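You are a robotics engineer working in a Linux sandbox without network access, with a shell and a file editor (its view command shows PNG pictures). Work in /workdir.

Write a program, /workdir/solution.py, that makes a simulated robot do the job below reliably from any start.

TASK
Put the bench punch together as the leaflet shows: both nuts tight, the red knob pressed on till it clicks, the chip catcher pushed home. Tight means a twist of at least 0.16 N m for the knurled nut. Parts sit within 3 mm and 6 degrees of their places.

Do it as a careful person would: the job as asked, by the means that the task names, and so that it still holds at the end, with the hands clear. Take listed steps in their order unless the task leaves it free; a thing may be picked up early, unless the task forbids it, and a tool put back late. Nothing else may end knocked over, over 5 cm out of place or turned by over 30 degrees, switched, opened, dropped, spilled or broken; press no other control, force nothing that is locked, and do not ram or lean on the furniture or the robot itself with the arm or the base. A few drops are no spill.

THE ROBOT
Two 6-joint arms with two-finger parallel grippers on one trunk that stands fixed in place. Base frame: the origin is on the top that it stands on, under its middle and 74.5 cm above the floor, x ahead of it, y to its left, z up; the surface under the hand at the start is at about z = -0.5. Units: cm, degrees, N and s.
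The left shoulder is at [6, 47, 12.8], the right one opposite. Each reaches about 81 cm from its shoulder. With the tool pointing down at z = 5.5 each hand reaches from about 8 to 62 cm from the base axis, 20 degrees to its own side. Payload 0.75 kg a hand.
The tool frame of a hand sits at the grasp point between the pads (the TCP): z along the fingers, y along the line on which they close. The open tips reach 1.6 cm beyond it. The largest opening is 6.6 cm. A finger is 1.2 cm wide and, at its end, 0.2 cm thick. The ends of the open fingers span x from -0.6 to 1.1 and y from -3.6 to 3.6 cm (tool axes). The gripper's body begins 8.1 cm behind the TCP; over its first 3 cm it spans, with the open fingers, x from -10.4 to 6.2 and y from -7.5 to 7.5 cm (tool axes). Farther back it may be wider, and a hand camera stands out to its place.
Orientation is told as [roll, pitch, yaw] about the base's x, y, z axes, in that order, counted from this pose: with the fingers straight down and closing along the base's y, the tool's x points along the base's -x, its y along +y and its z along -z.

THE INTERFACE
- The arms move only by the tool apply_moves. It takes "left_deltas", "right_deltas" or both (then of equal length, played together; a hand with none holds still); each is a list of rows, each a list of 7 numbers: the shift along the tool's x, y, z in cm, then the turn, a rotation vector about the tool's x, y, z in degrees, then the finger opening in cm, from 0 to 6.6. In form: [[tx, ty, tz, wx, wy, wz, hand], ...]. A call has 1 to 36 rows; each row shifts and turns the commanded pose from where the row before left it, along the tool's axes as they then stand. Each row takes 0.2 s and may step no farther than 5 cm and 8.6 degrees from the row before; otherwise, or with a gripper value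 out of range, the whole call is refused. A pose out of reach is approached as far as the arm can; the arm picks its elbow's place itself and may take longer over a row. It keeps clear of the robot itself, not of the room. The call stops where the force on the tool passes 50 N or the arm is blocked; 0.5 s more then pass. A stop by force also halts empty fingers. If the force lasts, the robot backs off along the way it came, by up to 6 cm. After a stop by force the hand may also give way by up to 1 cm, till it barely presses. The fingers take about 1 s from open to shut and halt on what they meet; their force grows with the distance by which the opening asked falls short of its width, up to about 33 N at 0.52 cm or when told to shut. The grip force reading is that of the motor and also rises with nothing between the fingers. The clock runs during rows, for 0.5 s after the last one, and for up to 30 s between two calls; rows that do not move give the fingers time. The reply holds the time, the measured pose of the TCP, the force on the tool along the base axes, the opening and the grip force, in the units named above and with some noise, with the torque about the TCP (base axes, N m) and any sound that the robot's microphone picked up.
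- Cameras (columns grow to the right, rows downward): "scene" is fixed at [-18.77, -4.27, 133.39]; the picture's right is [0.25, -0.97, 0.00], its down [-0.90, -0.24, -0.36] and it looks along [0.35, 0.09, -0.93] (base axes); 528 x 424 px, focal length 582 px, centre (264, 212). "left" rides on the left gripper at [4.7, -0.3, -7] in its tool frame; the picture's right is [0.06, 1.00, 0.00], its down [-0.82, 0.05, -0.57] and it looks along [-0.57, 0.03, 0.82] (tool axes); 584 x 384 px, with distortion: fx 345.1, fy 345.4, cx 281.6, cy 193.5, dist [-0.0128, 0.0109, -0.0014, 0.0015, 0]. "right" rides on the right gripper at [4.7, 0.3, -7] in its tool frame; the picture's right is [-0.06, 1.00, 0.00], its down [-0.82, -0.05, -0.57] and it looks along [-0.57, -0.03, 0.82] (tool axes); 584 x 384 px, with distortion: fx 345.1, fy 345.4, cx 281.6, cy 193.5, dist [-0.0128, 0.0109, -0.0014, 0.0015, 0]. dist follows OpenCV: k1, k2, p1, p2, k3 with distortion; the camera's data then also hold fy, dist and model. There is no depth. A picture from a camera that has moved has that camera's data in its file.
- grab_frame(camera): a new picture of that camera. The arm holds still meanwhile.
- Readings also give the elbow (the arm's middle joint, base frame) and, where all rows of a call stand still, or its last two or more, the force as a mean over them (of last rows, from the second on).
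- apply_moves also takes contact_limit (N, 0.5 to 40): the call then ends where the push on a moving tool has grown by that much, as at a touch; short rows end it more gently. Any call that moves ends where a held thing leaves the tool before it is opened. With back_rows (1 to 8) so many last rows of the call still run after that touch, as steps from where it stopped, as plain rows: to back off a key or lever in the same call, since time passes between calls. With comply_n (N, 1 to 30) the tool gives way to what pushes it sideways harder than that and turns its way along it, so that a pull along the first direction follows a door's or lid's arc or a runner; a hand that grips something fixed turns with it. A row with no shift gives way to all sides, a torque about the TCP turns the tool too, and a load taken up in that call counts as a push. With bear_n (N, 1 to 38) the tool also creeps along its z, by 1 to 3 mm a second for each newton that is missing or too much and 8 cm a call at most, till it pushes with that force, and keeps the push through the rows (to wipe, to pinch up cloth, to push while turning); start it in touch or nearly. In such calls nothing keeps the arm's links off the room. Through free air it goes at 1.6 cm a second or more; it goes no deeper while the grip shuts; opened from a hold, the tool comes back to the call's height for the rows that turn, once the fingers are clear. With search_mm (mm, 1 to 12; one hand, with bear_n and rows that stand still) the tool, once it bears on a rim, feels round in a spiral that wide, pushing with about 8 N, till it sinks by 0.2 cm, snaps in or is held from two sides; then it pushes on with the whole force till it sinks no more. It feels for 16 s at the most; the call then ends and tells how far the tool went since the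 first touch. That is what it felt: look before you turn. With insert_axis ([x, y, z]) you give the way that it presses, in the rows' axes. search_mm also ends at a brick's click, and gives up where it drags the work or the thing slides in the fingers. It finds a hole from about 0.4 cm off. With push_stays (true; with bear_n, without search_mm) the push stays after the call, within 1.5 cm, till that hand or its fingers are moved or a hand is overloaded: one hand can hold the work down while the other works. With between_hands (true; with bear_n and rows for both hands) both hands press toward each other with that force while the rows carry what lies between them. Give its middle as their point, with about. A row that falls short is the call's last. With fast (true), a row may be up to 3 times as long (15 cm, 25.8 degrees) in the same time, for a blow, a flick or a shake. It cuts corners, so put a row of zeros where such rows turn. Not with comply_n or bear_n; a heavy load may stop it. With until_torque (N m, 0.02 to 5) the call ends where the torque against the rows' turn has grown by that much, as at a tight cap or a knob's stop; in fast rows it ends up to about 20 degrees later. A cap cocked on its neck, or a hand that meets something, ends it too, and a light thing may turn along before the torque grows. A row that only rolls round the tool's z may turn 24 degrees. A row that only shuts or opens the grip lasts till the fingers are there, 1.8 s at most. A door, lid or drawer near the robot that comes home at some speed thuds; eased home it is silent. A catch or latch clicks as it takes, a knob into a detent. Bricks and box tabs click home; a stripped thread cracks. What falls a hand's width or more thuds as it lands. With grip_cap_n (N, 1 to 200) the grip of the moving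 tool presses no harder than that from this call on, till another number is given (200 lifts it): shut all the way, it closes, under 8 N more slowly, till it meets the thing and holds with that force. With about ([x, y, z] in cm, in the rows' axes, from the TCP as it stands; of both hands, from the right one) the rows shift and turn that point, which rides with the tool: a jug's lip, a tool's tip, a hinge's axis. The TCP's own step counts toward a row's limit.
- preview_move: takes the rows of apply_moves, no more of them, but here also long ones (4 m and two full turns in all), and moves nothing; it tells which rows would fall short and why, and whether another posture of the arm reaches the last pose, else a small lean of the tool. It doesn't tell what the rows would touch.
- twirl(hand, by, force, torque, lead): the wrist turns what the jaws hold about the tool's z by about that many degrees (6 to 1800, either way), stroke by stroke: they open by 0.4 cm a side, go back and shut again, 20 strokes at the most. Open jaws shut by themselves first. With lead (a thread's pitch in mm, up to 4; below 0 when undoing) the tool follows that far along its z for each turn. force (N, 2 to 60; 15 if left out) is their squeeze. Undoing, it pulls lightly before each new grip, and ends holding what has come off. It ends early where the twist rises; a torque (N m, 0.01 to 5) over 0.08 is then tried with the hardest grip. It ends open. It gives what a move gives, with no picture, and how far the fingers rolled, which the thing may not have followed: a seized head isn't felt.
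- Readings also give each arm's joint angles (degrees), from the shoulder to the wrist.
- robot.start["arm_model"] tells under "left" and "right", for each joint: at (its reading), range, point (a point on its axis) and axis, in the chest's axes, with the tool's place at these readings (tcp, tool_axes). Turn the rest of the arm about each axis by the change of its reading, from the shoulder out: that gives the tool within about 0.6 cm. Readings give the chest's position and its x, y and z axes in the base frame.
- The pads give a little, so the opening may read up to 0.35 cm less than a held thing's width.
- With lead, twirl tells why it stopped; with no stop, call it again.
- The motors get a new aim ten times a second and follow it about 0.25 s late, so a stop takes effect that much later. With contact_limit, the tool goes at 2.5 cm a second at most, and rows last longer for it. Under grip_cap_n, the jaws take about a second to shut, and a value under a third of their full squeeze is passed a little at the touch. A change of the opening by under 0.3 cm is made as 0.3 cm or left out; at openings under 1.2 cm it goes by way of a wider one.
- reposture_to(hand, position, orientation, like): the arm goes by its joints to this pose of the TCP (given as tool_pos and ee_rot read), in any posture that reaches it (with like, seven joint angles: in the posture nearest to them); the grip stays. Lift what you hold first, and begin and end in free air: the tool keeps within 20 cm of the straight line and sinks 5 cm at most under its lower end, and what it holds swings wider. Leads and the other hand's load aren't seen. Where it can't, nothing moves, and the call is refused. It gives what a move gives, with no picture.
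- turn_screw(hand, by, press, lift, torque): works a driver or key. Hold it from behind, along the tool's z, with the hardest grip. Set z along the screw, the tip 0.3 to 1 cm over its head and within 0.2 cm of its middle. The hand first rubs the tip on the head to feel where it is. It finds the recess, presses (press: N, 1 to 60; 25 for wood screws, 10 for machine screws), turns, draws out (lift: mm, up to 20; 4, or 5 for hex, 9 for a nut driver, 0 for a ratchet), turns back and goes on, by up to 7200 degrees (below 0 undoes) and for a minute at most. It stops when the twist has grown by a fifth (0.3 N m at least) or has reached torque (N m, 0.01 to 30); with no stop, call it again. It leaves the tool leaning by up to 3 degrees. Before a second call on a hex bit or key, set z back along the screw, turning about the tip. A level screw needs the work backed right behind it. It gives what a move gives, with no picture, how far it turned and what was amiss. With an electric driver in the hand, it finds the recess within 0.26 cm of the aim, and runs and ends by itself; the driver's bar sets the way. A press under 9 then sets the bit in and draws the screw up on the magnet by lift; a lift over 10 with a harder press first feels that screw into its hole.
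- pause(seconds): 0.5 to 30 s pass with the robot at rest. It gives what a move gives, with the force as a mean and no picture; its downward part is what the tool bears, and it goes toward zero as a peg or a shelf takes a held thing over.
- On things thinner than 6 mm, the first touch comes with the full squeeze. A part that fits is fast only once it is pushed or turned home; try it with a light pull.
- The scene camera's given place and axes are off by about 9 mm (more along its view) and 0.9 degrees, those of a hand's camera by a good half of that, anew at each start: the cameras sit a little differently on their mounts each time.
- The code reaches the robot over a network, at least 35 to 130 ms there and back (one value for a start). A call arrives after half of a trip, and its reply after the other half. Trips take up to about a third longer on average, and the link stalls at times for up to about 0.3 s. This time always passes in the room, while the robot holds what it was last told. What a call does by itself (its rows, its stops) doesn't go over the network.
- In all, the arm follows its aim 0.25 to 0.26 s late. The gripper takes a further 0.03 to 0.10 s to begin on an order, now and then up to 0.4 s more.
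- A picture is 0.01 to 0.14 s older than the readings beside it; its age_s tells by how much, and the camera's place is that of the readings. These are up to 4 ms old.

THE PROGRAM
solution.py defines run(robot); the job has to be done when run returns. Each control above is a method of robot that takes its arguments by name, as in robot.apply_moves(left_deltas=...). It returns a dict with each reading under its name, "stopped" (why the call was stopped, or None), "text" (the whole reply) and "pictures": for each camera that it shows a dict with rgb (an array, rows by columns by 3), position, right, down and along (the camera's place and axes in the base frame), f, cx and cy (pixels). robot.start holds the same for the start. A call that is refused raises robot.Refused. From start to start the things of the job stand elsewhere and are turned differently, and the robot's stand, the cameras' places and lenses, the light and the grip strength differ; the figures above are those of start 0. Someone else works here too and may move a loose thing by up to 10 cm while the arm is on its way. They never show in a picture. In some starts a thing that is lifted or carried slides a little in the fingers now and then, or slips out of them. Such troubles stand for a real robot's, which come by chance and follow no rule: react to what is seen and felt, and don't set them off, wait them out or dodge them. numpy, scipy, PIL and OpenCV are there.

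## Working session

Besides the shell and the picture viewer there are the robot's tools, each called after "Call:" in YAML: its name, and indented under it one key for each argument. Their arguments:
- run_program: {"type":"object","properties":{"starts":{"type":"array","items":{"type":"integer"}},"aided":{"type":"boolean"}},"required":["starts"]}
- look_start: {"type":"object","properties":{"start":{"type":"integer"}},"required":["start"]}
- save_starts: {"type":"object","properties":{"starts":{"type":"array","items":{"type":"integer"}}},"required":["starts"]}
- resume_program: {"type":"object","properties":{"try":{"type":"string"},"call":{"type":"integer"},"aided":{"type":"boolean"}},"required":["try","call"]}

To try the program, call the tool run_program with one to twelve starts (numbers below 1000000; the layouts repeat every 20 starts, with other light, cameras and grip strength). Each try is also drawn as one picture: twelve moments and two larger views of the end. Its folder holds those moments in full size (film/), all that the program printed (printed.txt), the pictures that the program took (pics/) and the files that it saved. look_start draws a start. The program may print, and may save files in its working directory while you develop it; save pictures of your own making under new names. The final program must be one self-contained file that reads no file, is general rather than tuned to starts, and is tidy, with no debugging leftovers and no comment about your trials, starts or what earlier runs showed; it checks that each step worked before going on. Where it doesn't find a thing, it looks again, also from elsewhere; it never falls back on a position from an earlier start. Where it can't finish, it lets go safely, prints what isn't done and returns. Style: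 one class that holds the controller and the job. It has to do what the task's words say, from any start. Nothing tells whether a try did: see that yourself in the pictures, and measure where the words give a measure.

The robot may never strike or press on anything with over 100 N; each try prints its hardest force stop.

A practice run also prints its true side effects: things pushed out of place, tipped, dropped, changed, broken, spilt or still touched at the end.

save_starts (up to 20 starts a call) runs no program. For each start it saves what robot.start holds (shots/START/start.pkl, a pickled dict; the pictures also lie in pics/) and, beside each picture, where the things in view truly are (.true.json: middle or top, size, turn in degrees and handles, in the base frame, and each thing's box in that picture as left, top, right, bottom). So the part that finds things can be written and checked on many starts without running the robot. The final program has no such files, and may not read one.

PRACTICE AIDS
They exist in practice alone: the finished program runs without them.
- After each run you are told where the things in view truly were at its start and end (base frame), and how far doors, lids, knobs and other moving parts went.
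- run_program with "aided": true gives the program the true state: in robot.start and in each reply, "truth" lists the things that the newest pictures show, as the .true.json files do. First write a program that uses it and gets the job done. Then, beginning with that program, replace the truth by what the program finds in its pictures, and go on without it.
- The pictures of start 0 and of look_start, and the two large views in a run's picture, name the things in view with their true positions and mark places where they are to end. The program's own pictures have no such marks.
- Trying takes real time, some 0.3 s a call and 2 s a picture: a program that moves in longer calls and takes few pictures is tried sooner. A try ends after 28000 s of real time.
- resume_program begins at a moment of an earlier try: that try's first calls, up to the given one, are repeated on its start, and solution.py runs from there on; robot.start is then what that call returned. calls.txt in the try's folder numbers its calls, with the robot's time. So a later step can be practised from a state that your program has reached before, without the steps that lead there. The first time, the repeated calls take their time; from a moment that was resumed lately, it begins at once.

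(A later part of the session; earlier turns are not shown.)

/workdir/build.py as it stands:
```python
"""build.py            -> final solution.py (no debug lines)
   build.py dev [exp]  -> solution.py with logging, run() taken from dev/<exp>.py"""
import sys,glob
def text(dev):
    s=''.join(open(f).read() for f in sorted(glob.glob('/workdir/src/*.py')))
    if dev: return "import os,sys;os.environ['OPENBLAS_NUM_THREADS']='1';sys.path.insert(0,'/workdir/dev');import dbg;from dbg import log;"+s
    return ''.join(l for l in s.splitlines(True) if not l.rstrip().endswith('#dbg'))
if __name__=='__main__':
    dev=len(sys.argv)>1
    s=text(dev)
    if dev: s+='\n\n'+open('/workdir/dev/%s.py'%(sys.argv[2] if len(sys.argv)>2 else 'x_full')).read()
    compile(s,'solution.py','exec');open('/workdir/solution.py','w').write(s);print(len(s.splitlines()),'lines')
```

View /workdir/tmp/a.png

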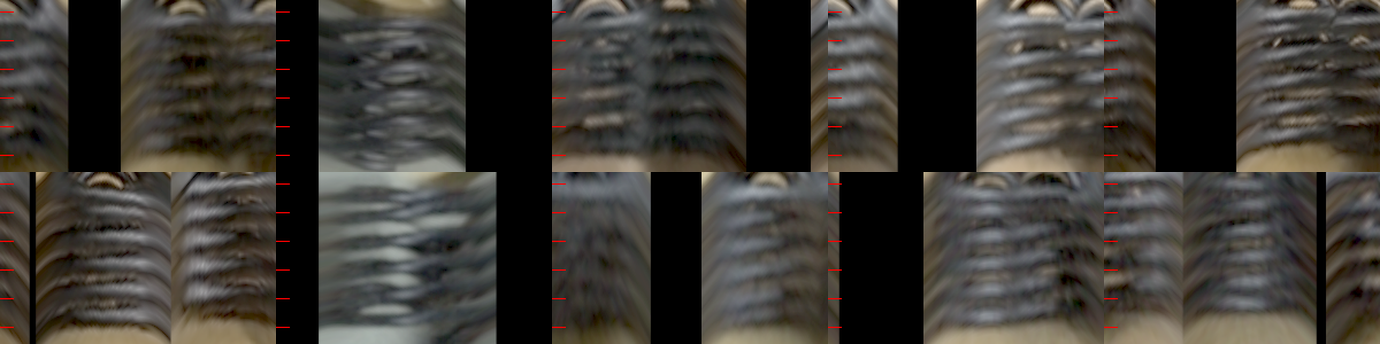

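```bash
cd /workdir && ls && wc -l src/* dev/* && cat build.py
```

```text
__pycache__
build.py
dev
mont.py
pics
runs
shots
solution.py
src
start0
tmp
     75 src/a_math.py
    245 src/b_edges.py
     98 src/c_arm.py
     97 src/d_parts.py
    207 src/f_move.py
    249 src/g_see.py
     66 src/h_hand.py
      0 dev/__pycache__
     41 dev/ba.py
     20 dev/ba0.py
     28 dev/ba1.py
     14 dev/ba2.py
     17 dev/body.py
     18 dev/cal0.py
     54 dev/dbg.py
     26 dev/err.py
     15 dev/err2.py
     19 dev/fake.py
     36 dev/fing.py
      8 dev/fr.py
     24 dev/fr2.py
     11 dev/fr3.py
     46 dev/lib0.py
    150 dev/log.txt
     34 dev/meas.py
     29 dev/meas2.py
     10 dev/moved.py
     11 dev/path.py
     30 dev/prev.py
     18 dev/t_cal.py
     21 dev/t_cal2.py
     10 dev/t_fake.py
     14 dev/t_id.py
     19 dev/t_spr.py
     31 dev/t_sur.py
     72 dev/v.py
     76 dev/x_aid.py
     34 dev/x_data.py
     24 dev/x_prev.py
     83 dev/x_res.py
   2080 totalwc: dev/__pycache__: Is a directory
```

```bash
cd /workdir && cat src/a_math.py src/b_edges.py
```

```text
import itertools
from types import SimpleNamespace as Record

import cv2
import numpy as np
from numpy.linalg import inv, norm
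from scipy.spatial.distance import cdist
from scipy.spatial.transform import Rotation

EX, EY, EZ = np.eye(3)
DEG = np.pi / 180


# ---------------------------------------------------------------------------- poses (4 x 4, cm)

def frame(rotation=np.eye(3), position=(0, 0, 0)):
    pose = np.eye(4)
    pose[:3, :3], pose[:3, 3] = rotation, position
    return pose


def shift(*offset):
    return frame(position=np.hstack(offset))


def turn(axis, degrees):
    return frame(cv2.Rodrigues(np.asarray(axis, float) * degrees * DEG)[0])


def from_twist(twist):
    """Pose from a shift (cm) and a rotation vector (degrees)."""
    return frame(cv2.Rodrigues(np.asarray(twist[3:], float) * DEG)[0], twist[:3])


def to_twist(pose):
    return np.r_[pose[:3, 3], Rotation.from_matrix(pose[:3, :3]).as_rotvec(degrees=True)]


def adjoint(pose):
    """The matrix that takes a twist along a pose's own axes to the frame in which the pose is given."""
    rotation = pose[:3, :3]
    return np.block([[rotation, np.cross(pose[:3, 3], rotation.T).T * DEG], [np.zeros((3, 3)), rotation]])


def apply(pose, points):
    return np.asarray(points, float) @ pose[:3, :3].T + pose[:3, 3]


def unit(vectors):
    return vectors / np.maximum(norm(vectors, axis=-1, keepdims=True), 1e-9)


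def angle_between(a, b):
    return np.arccos(np.clip(unit(a) @ unit(b), -1, 1)) / DEG


def swing(a, b):
    """The smallest rotation that takes direction a to direction b."""
    axis = np.cross(unit(a), unit(b))
    if norm(axis) < 1e-9:
        axis = np.cross(a, [0.6, 0.8, 0.1])
    return turn(unit(axis), angle_between(a, b))


def about(point, motion):
    return shift(point) @ motion @ shift(-np.asarray(point, float))


def heading(vector):
    return np.arctan2(vector[1], vector[0]) / DEG


def blend(a, b, share):
    rotation = to_twist(inv(a) @ b)[3:] * share
    return frame(a[:3, :3] @ turn(rotation, 1)[:3, :3], a[:3, 3] + share * (b[:3, 3] - a[:3, 3]))


# ---------------------------------------------------------------------------- shapes and their edges

def make_shape(boxes=(), rods=(), rings=(), lines=(), spacing=0.3):
    """A rigid thing made of boxes (x0, x1, y0, y1, z0, z1) and upright rods (x, y, r, z0, z1).

    rings (x, y, r, z) and lines (from, to) are further edges, such as the mouths of holes.
    """
    boxes, rods = np.reshape(boxes, (-1, 3, 2)).astype(float), np.reshape(rods, (-1, 5)).astype(float)
    shape = Record(boxes=boxes, rods=rods, spacing=spacing)
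    points, tangents = [], []

    def along(a, b):
        count = max(2, int(norm(b - a) / spacing))
        return a + np.outer((np.arange(count) + 0.5) / count, b - a)

    for box, axis, i, j in itertools.product(boxes, range(3), (0, 1), (0, 1)):
        u, v = (axis + 1) % 3, (axis + 2) % 3
        ends = np.zeros((2, 3))
        ends[:, axis], ends[:, u], ends[:, v] = box[axis], box[u, i], box[v, j]
        edge = along(*ends)
        filled = sum(distance_to(shape, edge + a * np.eye(3)[u] + b * np.eye(3)[v]) < 0
                     for a in (-0.02, 0.02) for b in (-0.02, 0.02))
        points.append(edge[filled % 2 == 1])
        tangents.append(np.tile(np.eye(3)[axis], (len(points[-1]), 1)))
    for a, b in np.reshape(lines, (-1, 2, 3)).astype(float):
        points.append(along(a, b))
        tangents.append(np.tile(unit(b - a), (len(points[-1]), 1)))
    for x, y, radius, z in [*rings, *((*rod[:3], z) for rod in rods for z in rod[3:])]:
        angles = np.linspace(0, 2 * np.pi, max(20, int(2 * np.pi * radius / spacing)), endpoint=False)
        outward = np.c_[np.cos(angles), np.sin(angles), 0 * angles]
        points.append([x, y, z] + radius * outward)
        tangents.append(np.cross(EZ, outward))
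    shape.points, shape.tangents = np.vstack(points), np.vstack(tangents)
    shape.low, shape.high = shape.points.min(0), shape.points.max(0)
    shape.middle = (shape.low + shape.high) / 2
    return shape


def distance_to(shape, points):
    """Signed distance from points in the shape's own frame to its surface."""
    nearest = np.full(len(points), np.inf)
    excesses = [np.maximum(box[:, 0] - points, points - box[:, 1]) for box in shape.boxes]
    excesses += [np.c_[np.hypot(points[:, 0] - x, points[:, 1] - y) - radius,
                       np.maximum(z0 - points[:, 2], points[:, 2] - z1)] for x, y, radius, z0, z1 in shape.rods]
    for excess in excesses:
        nearest = np.minimum(nearest, norm(np.maximum(excess, 0), axis=1) + np.minimum(excess.max(1), 0))
    return nearest


def hidden_by(shape, points, eye, margin):
    """Which of the points the shape, grown by margin, hides from the eye (all in the shape's frame)."""
    rays = eye - points
    rays[np.abs(rays) < 1e-9] = 1e-9
    hidden = np.zeros(len(points), bool)
    for box in shape.boxes:
        a, b = (box[:, 0] - margin - points) / rays, (box[:, 1] + margin - points) / rays
        hidden |= np.maximum(np.minimum(a, b).max(1), 0) < np.minimum(np.maximum(a, b).min(1), 1)
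    for x, y, radius, z0, z1 in shape.rods:
        offset, square = points[:, :2] - [x, y], (rays[:, :2] ** 2).sum(1)
        middle = -(offset * rays[:, :2]).sum(1) / square
        half = np.sqrt(np.maximum(middle ** 2 - ((offset ** 2).sum(1) - (radius + margin) ** 2) / square, 0))
        a, b = (z0 - margin - points[:, 2]) / rays[:, 2], (z1 + margin - points[:, 2]) / rays[:, 2]
        hidden |= (np.maximum(np.maximum(np.minimum(a, b), middle - half), 0)
                   < np.minimum(np.minimum(np.maximum(a, b), middle + half), 1))
    return hidden


def outline(shape, eye):
    """Points and tangents of the edges that a shape shows to an eye given in its own frame."""
    points, tangents = [shape.points], [shape.tangents]
    for x, y, radius, z0, z1 in shape.rods:
        offset = eye[:2] - [x, y]
        if norm(offset) > 1.5 * radius:
            count = max(2, int((z1 - z0) / shape.spacing))
            heights = z0 + (np.arange(count) + 0.5) / count * (z1 - z0)
            for side in (-1, 1):
                angle = np.arctan2(offset[1], offset[0]) + side * np.arccos(radius / norm(offset))
                points.append([x + radius * np.cos(angle), y + radius * np.sin(angle), 0] + np.outer(heights, EZ))
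                tangents.append(np.tile(EZ, (count, 1)))
    points, tangents = np.vstack(points), np.vstack(tangents)
    seen = ~hidden_by(shape, points, eye, -0.015)
    return points[seen], tangents[seen]


# ---------------------------------------------------------------------------- fitting shapes to pictures

def make_view(picture):
    """An undistorted picture, with its tones in linear light: brightness and two colour differences."""
    lens = np.array([[picture["f"], 0, picture["cx"] - 0.5],
                     [0, picture.get("fy", picture["f"]), picture["cy"] - 0.5], [0, 0, 1]])
    rgb = np.asarray(picture["rgb"], np.float32)
    if "dist" in picture:
        maps = cv2.initUndistortRectifyMap(lens, np.asarray(picture["dist"], float), None, lens,
                                           rgb.shape[1::-1], cv2.CV_32FC1)
        rgb = np.clip(cv2.remap(rgb, *maps, cv2.INTER_CUBIC, borderMode=cv2.BORDER_REPLICATE), 0, 255)
    red, green, blue = cv2.split(cv2.GaussianBlur(rgb ** 2, (0, 0), 0.7))
    tones = cv2.merge([(red + 2 * green + blue) / 4, 1.2 * (red - blue), 1.2 * (green - (red + blue) / 2)])
    return Record(rgb=np.uint8(rgb), tones=tones, lens=lens, free=np.ones(rgb.shape[:2], np.uint8),
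                  blockers=[], fields={})


def as_contrast(change, brightness):
    """A change of tone scaled so that edges in the shade count as much as those in the light."""
    level = np.sqrt(brightness + 25)
    return change / (2 * level * (level + 60))


def camera_pose(picture):
    axes = np.c_[picture["right"], picture["down"], picture["along"]]
    return frame(Rotation.from_matrix(axes).as_matrix(), picture["position"])


def project(view, points):
    return points[..., :2] / np.maximum(points[..., 2:], 0.1) * view.lens.diagonal()[:2] + view.lens[:2, 2]


def sample(image, pixels, border=cv2.BORDER_REPLICATE):
    pixels = np.asarray(pixels, np.float32)
    values = cv2.remap(image, pixels.reshape(len(pixels), -1, 2), None, cv2.INTER_LINEAR, borderMode=border)
    return values.reshape(pixels.shape[:-1] + image.shape[2:])


def in_sight(view, points, own=None):
    """Which points (camera frame) lie in the picture, hidden neither by the fingers nor by a known thing."""
    seen = points[:, 2] > 2
    if seen.any():
        seen &= sample(view.free, project(view, points), cv2.BORDER_CONSTANT) > 0
    for thing, thing_from_camera in view.blockers:
        if thing is not own and seen.any():
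            seen[seen] = ~hidden_by(thing.shape, apply(thing_from_camera, points[seen]), thing_from_camera[:3, 3], 0.03)
    return seen


def visible_edges(view, thing, camera_from_thing):
    """Edge points of a thing that a view should show: (own frame, pixels, normals in the picture)."""
    points, tangents = outline(thing.shape, inv(camera_from_thing)[:3, 3])
    local = apply(camera_from_thing, points)
    seen = in_sight(view, local, thing)
    points, local = points[seen], local[seen]
    pixels = project(view, local)
    run = unit(project(view, local + 0.01 * tangents[seen] @ camera_from_thing[:3, :3].T) - pixels)
    return points, pixels, run[:, ::-1] * [-1, 1]


def edge_strength(view, pixels, normals, reach):
    """Change of tone and brightness at each edge point, every half pixel from -reach to reach along its normal."""
    offsets = np.arange(-reach - 0.5, reach + 0.75, 0.5)
    spots = pixels[:, None] + offsets[:, None] * normals[:, None]
    run = (normals[:, ::-1] * [1, -1])[:, None]
    profile = sum(sample(view.tones, spots + side * run) for side in (-1.2, 0, 1.2)) / 3
    return offsets[1:-1], norm(profile[:, 2:] - profile[:, :-2], axis=2), profile[:, 2:-2, 0]


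def nearest_edges(view, pixels, normals, reach):
    """For each edge point, how far along its normal the likeliest real edge lies, and a weight for it."""
    offsets, strength, brightness = edge_strength(view, pixels, normals, reach)
    left, middle, right = strength[:, :-2], strength[:, 1:-1], strength[:, 2:]
    contrast = np.minimum(as_contrast(middle, brightness), 0.15)
    merit = np.where((middle >= left) & (middle > right) & (contrast > 0.012), np.sqrt(contrast), 0)
    best = np.arange(len(pixels)), np.argmax(merit * np.exp(-(offsets[1:-1] / reach) ** 2), axis=1)
    bend = np.minimum(left[best] - 2 * middle[best] + right[best], -1e-6)
    found = offsets[1:-1][best[1]] + np.clip(0.25 * (left[best] - right[best]) / bend, -0.25, 0.25)
    return found, np.minimum(merit[best] ** 2 / 0.05, 1)


def fit_pose(pose, sightings, spread, reaches=(8, 5, 3, 2, 2), prior=None):
    """Adjust a pose until model edges lie on the edges in the pictures.

    A sighting (view, thing, before, after) has the thing at before @ pose @ after in the view's camera frame.
    spread is how far (cm, degrees, along the pose's own axes) the result may plausibly lie from prior.
    Returns the pose, the share of edge points that met an edge, their number, and the covariance.
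    """
    prior = pose if prior is None else prior
    stiffness = np.diag(1 / np.asarray(spread, float) ** 2)
    result = Record(pose=pose, share=0.0, count=0, covariance=inv(stiffness))
    for reach in reaches:
        slopes, gaps, weights = [], [], []
        for view, thing, before, after in sightings:
            mount = before @ pose
            points, pixels, normals = visible_edges(view, thing, mount @ after)
            if len(points):
                points = apply(after, points)
                local = apply(mount, points)
                pull = normals * view.lens.diagonal()[:2] / local[:, 2:]
                pull = np.c_[pull, -(pull * local[:, :2]).sum(1) / local[:, 2]] @ mount[:3, :3]
                gap, weight = nearest_edges(view, pixels, normals, reach)
                slopes.append(np.c_[pull, np.cross(points, pull) * DEG])
                gaps.append(gap)
                weights.append(weight)
        if not gaps:
            break
        slopes, gaps, weights = np.vstack(slopes), np.hstack(gaps), np.hstack(weights)
        strayed, step, noise = to_twist(inv(prior) @ pose), np.zeros(6), max(1.0, reach / 3)
        for scale in np.maximum(np.array([1, 0.5, 0.3, 0.2, 0.2]) * reach, 0.5):
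            trust = weights / (1 + ((gaps - slopes @ step) / scale) ** 2) ** 2 / noise ** 2
            normal = slopes.T @ (slopes * trust[:, None]) + stiffness
            step = np.linalg.solve(normal, slopes.T @ (trust * gaps) - stiffness @ strayed)
        pose = pose @ from_twist(step)
        met = np.sqrt(weights) * (np.abs(gaps - slopes @ step) < 1.0)
        result = Record(pose=pose, share=met.mean(), count=met.sum(), covariance=inv(normal))
    return result


def edge_field(view, blur):
    """Thin edges as vectors at twice their angle, smeared out by blur pixels, for coarse matching."""
    if not view.fields:
        gx, gy = (cv2.Scharr(view.tones, -1, i, 1 - i, scale=1 / 32) for i in (1, 0))
        doubled = np.dstack([(gx * gx - gy * gy).sum(2), 2 * (gx * gy).sum(2)])
        strength = as_contrast(np.sqrt(norm(doubled, axis=2)), view.tones[..., 0])
        angle = np.arctan2(doubled[..., 1], doubled[..., 0]) / 2
        grid, across = np.dstack(np.indices(angle.shape)[::-1]), np.dstack([np.cos(angle), np.sin(angle)])
        near = np.maximum(*(sample(strength, grid + side * across) for side in (-1, 1)))
        far = np.minimum(*(sample(strength, grid + side * across) for side in (-3, 3)))
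        crest = (strength >= near) * np.sqrt(np.clip((strength - far - 0.008) / 0.04, 0, 1))
        view.fields[0] = np.int8(100 * unit(doubled) * (crest * view.free)[..., None])
    if blur not in view.fields:
        smeared = cv2.GaussianBlur(np.float32(view.fields[0]), (0, 0), blur) * blur * 2.5
        view.fields[blur] = np.int16(np.dstack([smeared * view.free[..., None], view.free]))
    return view.fields[blur]


def match_shifts(view, points, tangents, offsets, blur):
    """How well edge points (camera frame) meet the picture's edges at each offset: (sum of fits, points in sight)."""
    field, sums, counts = edge_field(view, blur), [], []
    (fx, _, cx), (_, fy, cy), _ = view.lens.tolist()
    points, (tx, ty, tz) = np.float32(points), np.float32(tangents).T
    for batch in np.array_split(np.float32(offsets), 1 + len(offsets) // 500):
        x, y, z = (batch[:, i, None] + points[:, i] for i in range(3))
        x, y = x / np.maximum(z, 0.01), y / np.maximum(z, 0.01)
        columns, rows, du, dv = x * fx + cx, y * fy + cy, tx - tz * x, ty - tz * y
        found = cv2.remap(field, columns, rows, cv2.INTER_NEAREST)
        fits = (found[..., 0] * (dv * dv - du * du) - found[..., 1] * 2 * du * dv) / (du * du + dv * dv + 1e-9)
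        sums.append(np.minimum(fits / 100, 1).sum(1))
        counts.append(found[..., 2].sum(1))
    return np.hstack(sums), np.hstack(counts)


def lattice(xs, ys, zs=(0,)):
    return np.stack(np.meshgrid(xs, ys, zs, indexing="ij"), -1).reshape(-1, 3).astype(float)


def span(limit, step):
    return np.arange(-round(limit / step), round(limit / step) + 1) * step
```

```bash
cd /workdir && cat src/c_arm.py src/d_parts.py
```

```text
# ---------------------------------------------------------------------------- the arms

SIDES = {"left": 1, "right": -1}
FINGERS_DOWN = turn(EY, 180)
JOINT_AXES = (2, 1, 1, 2, 1, 2)
STIFFNESS = np.array([0.75, 4.6, 4.0, 0.18, 0.65, 0.18])      # N m for each degree that a joint lags its aim
FRICTION_LAG = np.array([0.27, 0.75, 0.4, 0.1, 0.1, 0.22])    # degrees of lag that friction alone holds
RUN_UP = np.array([0.25, 0.4, 0.4, 0.4, 0.4, 0.7])            # degrees that each joint turns to be sure of its lag
OPEN = 6.6
PADS = np.array([0.33, 0, 1.15])                              # where the fingertips hold a part, in the tool frame
LEEWAY = 1.1                                                  # how much wider than a part the fingers open
TRAVEL_GAP, ARM_GAP = 2.6, 3.0
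STAND = make_shape(boxes=[(-14, 17, y - 10.5, y + 10.5, -2, 0) for y in (-47, 47)],
                   rods=[(0, 0, 5.8, -2, 3), (0, 0, 2.5, 0, 90),
                         *((6, y, radius, 0, top) for y in (-47, 47) for radius, top in ((10.3, 0.7), (6.2, 16)))])


def make_chain(start, hand):
    """Link lengths and joint ranges of one arm; the left arm's angles are counted like the right one's."""
    model = start["arm_model"][hand]
    points, used = np.array(model["point"]), [0, 1, 3, 4, 5, 6]
    upper = points[3] - points[1]
    return Record(shoulder=points[1] + start["chest position"], upper=norm(upper), fore=norm(points[5] - points[3]),
                  hand=norm(model["tcp"] - points[5]), crook=angle_between(upper, EZ) * np.sign(
                      upper[:2] @ (points[5] - points[1])[:2]) - model["at"][1],
                  limits=np.array(model["range"])[used], used=used,
                  signs=np.where(np.array(JOINT_AXES) == 2, -SIDES[hand], 1))


def link_frames(chain, joints):
    """The frames of the six joints and, last, of the tool."""
    links = (chain.shoulder, (0, 0, 0), turn(EY, chain.crook)[:3, 2] * chain.upper, EZ * chain.fore, (0, 0, 0), (0, 0, 0))
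    pose, frames = np.eye(4), []
    for link, axis, angle in zip(links, JOINT_AXES, joints):
        pose = pose @ frame(cv2.Rodrigues(np.eye(3)[axis] * angle * DEG)[0], link)
        frames.append(pose)
    return frames + [pose @ shift(0, 0, chain.hand)]


def forward(chain, joints):
    return link_frames(chain, joints)[-1]


def jacobian(chain, joints):
    """Shift (cm) and turn (rad) of the tool along the base axes for one radian of each joint."""
    *frames, tool = link_frames(chain, joints)
    axes = np.array([pose[:3, axis] for pose, axis in zip(frames, JOINT_AXES)])
    return np.c_[np.cross(axes, tool[:3, 3] - np.array(frames)[:, :3, 3]), axes].T


def inverse(chain, pose):
    """Joint angles, elbow up and wrist bent forward, for a pose of the tool; None beyond the arm's length."""
    wrist = pose[:3, 3] - chain.hand * pose[:3, 2] - chain.shoulder
    span = norm(wrist)
    if not 3 < span < chain.upper + chain.fore - 0.05:
        return None
    raised = np.arccos((chain.upper ** 2 + span ** 2 - chain.fore ** 2) / (2 * chain.upper * span)) / DEG
    lowered = np.arccos((chain.fore ** 2 + span ** 2 - chain.upper ** 2) / (2 * chain.fore * span)) / DEG
    slope, waist = angle_between(wrist, EZ), heading(wrist)
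    shoulder = slope - raised - chain.crook
    rest = (turn(EZ, waist) @ turn(EY, slope + lowered))[:3, :3].T @ pose[:3, :3]
    return np.array([waist, shoulder, slope + lowered - shoulder, heading(rest[:, 2]),
                     np.arccos(np.clip(rest[2, 2], -1, 1)) / DEG, heading([-rest[2, 0], rest[2, 1]])])


def finger_edges(width):
    """The edges of both fingers that the hand's own camera sees, in the tool frame."""
    lines = np.array([[(0.87, -0.01, 1.56), (-0.118, -0.01, 1.56)], [(-0.118, -0.015, 1.56), (-1.768, 0.446, -3)],
                      [(0.87, 0.2, 1.56), (1.466, 1.49, -1.4)]]) + EY * width / 2
    return Record(shape=make_shape(lines=np.vstack([lines, lines * [1, -1, 1]]), spacing=0.12))


def mask_fingers(view, camera_from_tool, width):
    blade = [(0.87, 0, 1.54), (-0.11, 0, 1.54), (0.87, 0.19, 1.54), (-2.3, 0.6, -4.5), (1.95, 2.56, -3.85),
             (1.95, 0.55, -3.85), (-2.3, 3, -4.5)]
    knuckle = list(itertools.product((1.0, 2.85), (0.5, 3.2), (-3.85, -5.2)))
    for corners, side in ((blade, 1), (blade, -1), (knuckle, -1)):
        pixels = project(view, apply(camera_from_tool, (corners + EY * width / 2) * [1, side, 1]))
        hull = cv2.convexHull(np.round(pixels).astype(np.int32))
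        cv2.fillConvexPoly(view.free, hull, 0)
        cv2.polylines(view.free, [hull], True, 0, 7)


def gripper_spheres(width, lens):
    """Spheres (x, y, z, radius) in the tool frame that cover the gripper; the finger ends come first."""
    spheres = []
    for z in (1.42, 1.05, 0.55, -0.1, -0.95, -2.0, -3.2, -4.6, -6.5):
        rise = 1.54 - max(z, -4.6)
        radius = min(0.1 + 0.17 * rise, 1.1)
        for x in np.linspace(radius - 0.11 - 0.363 * rise, 0.87 + 0.2 * rise + 0.8 * (z < -4) - radius, 3):
            spheres += [(x, side * (width / 2 + 0.1 * rise + radius), z, radius) for side in (-1, 1)]
    spheres += [(x, y, -9.3, 1.35) for x in (-1, 1) for y in np.linspace(-6.4, 6.4, 9)]
    spheres += [(*(lens + [0.5, 0, -0.7]), 1.3), (3.3, 0, -8.7, 1.0), (5.2, 0, -8.0, 1.1)]
    spheres += [(x, y, z, 2.2) for x, z in ((-9.7, -12.6), (-7.3, -13.6)) for y in (-1.5, 1.5)]
    spheres += [(-0.7, 0, z, 3.6) for z in (-12.5, -16)] + [(0, 0, -20, 4.5)]
    return np.array(spheres)


# ---------------------------------------------------------------------------- the things on the bench
# Each thing's frame is in the middle of its underside, z up as the leaflet shows it. The base's slot faces -y.

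POST_X, DIE_X = 10.2, 4.0
FLOOR_Z, ROOF_Z, DECK_Z, PEDESTAL_Z, POST_Z = 0.52, 2.52, 3.4, 4.49, 11.92
PAIR = (-1, 1)
ROUND = ("bush", "spring", "pin", "nut", "knob")
FLAT = ("bar", "guide", "catcher")
BOARDS = ("parts board", "bar board")
FIXTURES = ("base", *BOARDS)


def mirrored(x0, x1, *rest):
    return [(-x1, -x0, *rest), (x0, x1, *rest)]


SHAPES = {
    "base": make_shape(
        boxes=[(-11.8, 11.8, -5, 5, 0.22, FLOOR_Z), *mirrored(6.04, 11.8, -5, 5, 0.4, ROOF_Z),
               *mirrored(5.65, 7, -3.95, 4.9, 0.4, ROOF_Z), (-7, 7, 3.5, 5, 0.4, ROOF_Z),
               (-11.8, 11.8, -2.98, 5, ROOF_Z, DECK_Z), (-10, 10, 1.36, 2.97, DECK_Z, PEDESTAL_Z),
               *mirrored(9.14, 11.54, -1.98, 2.97, DECK_Z, PEDESTAL_Z)],
        rods=[(s * POST_X, 0, 0.395, PEDESTAL_Z, POST_Z - 0.05) for s in PAIR],
        rings=[(s * DIE_X, 0, 0.76, DECK_Z) for s in PAIR]),
    "bush": make_shape(rods=[(0, 0, 0.67, 0, 0.82), (0, 0, 1.1, 0.8, 1.7)],
                       rings=[(0, 0, 0.31, 0), (0, 0, 0.31, 1.7)], spacing=0.13),
    "guide": make_shape(boxes=[(-11.39, 11.39, -1.79, 1.79, 0, 1.36)],
                        rods=[(s * DIE_X, 0, 0.45, 1.36, 1.8) for s in PAIR],
                        rings=[(s * x, 0, r, z) for s in PAIR for x, r, z in (
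                            (POST_X, 0.42, 0), (POST_X, 0.42, 1.36), (DIE_X, 0.31, 0), (DIE_X, 0.31, 1.8))]),
    "spring": make_shape(rods=[(0, 0, 0.82, 0.08, 2.32)], rings=[(0, 0, 0.64, 0.08), (0, 0, 0.64, 2.32)], spacing=0.13),
    "pin": make_shape(rods=[(0, 0, 0.3, 0.08, 3.62), (0, 0, 0.85, 3.6, 4.6)], rings=[(0, 0, 0.75, 4.7)], spacing=0.13),
    "bar": make_shape(boxes=[(-11.38, 11.38, -1.99, 1.99, 0, 1.09)], rods=[(0, 0, 0.4, 1.09, 2.05)],
                      rings=[(s * POST_X, 0, 0.44, z) for s in PAIR for z in (0, 1.09)]),
    "nut": make_shape(rods=[(0, 0, 0.81, 0, 0.42), (0, 0, 1.34, 0.4, 1.4)],
                      rings=[(0, 0, 0.43, 0), (0, 0, 0.43, 1.4)], spacing=0.13),
    "knob": make_shape(rods=[(0, 0, 1.11, 0, 1.35), (0, 0, 2.17, 1.33, 2.18)], spacing=0.2),
    "catcher": make_shape(boxes=[(-5.4, 5.4, -2.15, 4.42, 0, 0.2), *mirrored(5.22, 5.4, -2.15, 4.42, 0, 1.8),
                                 (-5.4, 5.4, -2.15, -1.97, 0, 1.8), (-5.4, 5.4, 4.24, 4.42, 0, 1.8),
                                 (-1.18, 1.18, -4.45, -2.15, 0.25, 1.5)]),
    "parts board": make_shape(
        boxes=[(-8.48, 8.48, -13.48, 13.48, 0, 0.8), *mirrored(1.91, 5.09, -4.09, -0.91, 0.8, 1.68),
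               *mirrored(2.11, 4.89, 8.11, 10.89, 0.8, 3.58)],
        rods=[(s * 3.5, 3.5, 0.4, 0.8, 1.9) for s in PAIR],
        rings=[(s * 3.5, y, r, z) for s in PAIR for y, r, z in ((-2.5, 0.76, 1.68), (9.5, 0.345, 3.58))], spacing=0.4),
    "bar board": make_shape(boxes=[(-12.48, 12.48, -13.48, 13.48, 0, 0.8), *mirrored(6.1, 6.9, 0.05, 4.65, 0.8, 1.78),
                                   *mirrored(6.1, 6.9, 7.65, 12.2, 0.8, 1.78)], spacing=0.4),
    "leaflet": make_shape(boxes=[(-21, 21, 0, 29.7, -0.3, 0)], spacing=0.7),
}

# The ways in which a round part may come to rest: its tilt, and in how many directions that is tried.
RESTS = {
    "bush": ((0, 1), (30, 6), (62, 12), (90, 12), (120, 12), (150, 6), (180, 1)),
    "spring": ((0, 1), (30, 6), (62, 12), (90, 13)),
    "pin": ((0, 1), (66, 24), (82, 24), (97, 24), (180, 1)),
    "nut": ((0, 1), (25, 6), (50, 12), (90, 12), (125, 12), (155, 6), (180, 1)),
    "knob": ((0, 1), (28, 8), (54, 14), (90, 14), (150, 8), (180, 1)),
}

# Where the pads hold each part, how wide it is there, and the turns about its own z at which they can.
ANY_TURN = range(0, 360, 15)
HOLDS = {
    "bush": ((0, 0, 1.32), 2.18, ANY_TURN),
    "guide": ((0, 0, 0.55), 3.58, (0, 180)),
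    "spring": ((0, 0, 1.3), 1.64, ANY_TURN),
    "pin": ((0, 0, 4.1), 1.69, ANY_TURN),
    "bar": ((0, 0, 0.45), 3.98, (0, 180)),
    "nut": ((0, 0, 0.85), 2.64, ANY_TURN),
    "knob": ((0, 0, 1.6), 4.36, ANY_TURN),
    "catcher": ((0, -3.5, 0.85), 2.36, (90, 270)),
}

# The leaflet's steps: part, its place on the base, and how far short of that place it starts to fit.
STEPS = [*(("bush", (s * DIE_X, 0, 2.6), 0.8) for s in PAIR),
         ("guide", (0, 0, PEDESTAL_Z), POST_Z - PEDESTAL_Z),
         *(("spring", (s * DIE_X, 0, 5.9), 0.45) for s in PAIR),
         *(("pin", (s * DIE_X, 0, 4.7), 1.6) for s in PAIR),
         ("bar", (0, 0, 9.4), POST_Z - 9.4),
         *(("nut", (s * POST_X, 0, 10.5), POST_Z - 10.5) for s in PAIR),
         ("knob", (0, 0, 10.5), 0.96),
         ("catcher", (0, -1.4, FLOOR_Z), 8.0)]


def make_thing(kind, pose=None):
    return Record(kind=kind, shape=SHAPES[kind], pose=pose, seat=None)


def middle_of(thing):
    return apply(thing.pose, thing.shape.middle)


def resting(shape, attitude):
    """A shape in an attitude, with its middle over the origin and its lowest point at z = 0."""
    x, y, _ = apply(attitude, shape.middle)
    return shift(-x, -y, -apply(attitude, shape.points)[:, 2].min()) @ attitude
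```

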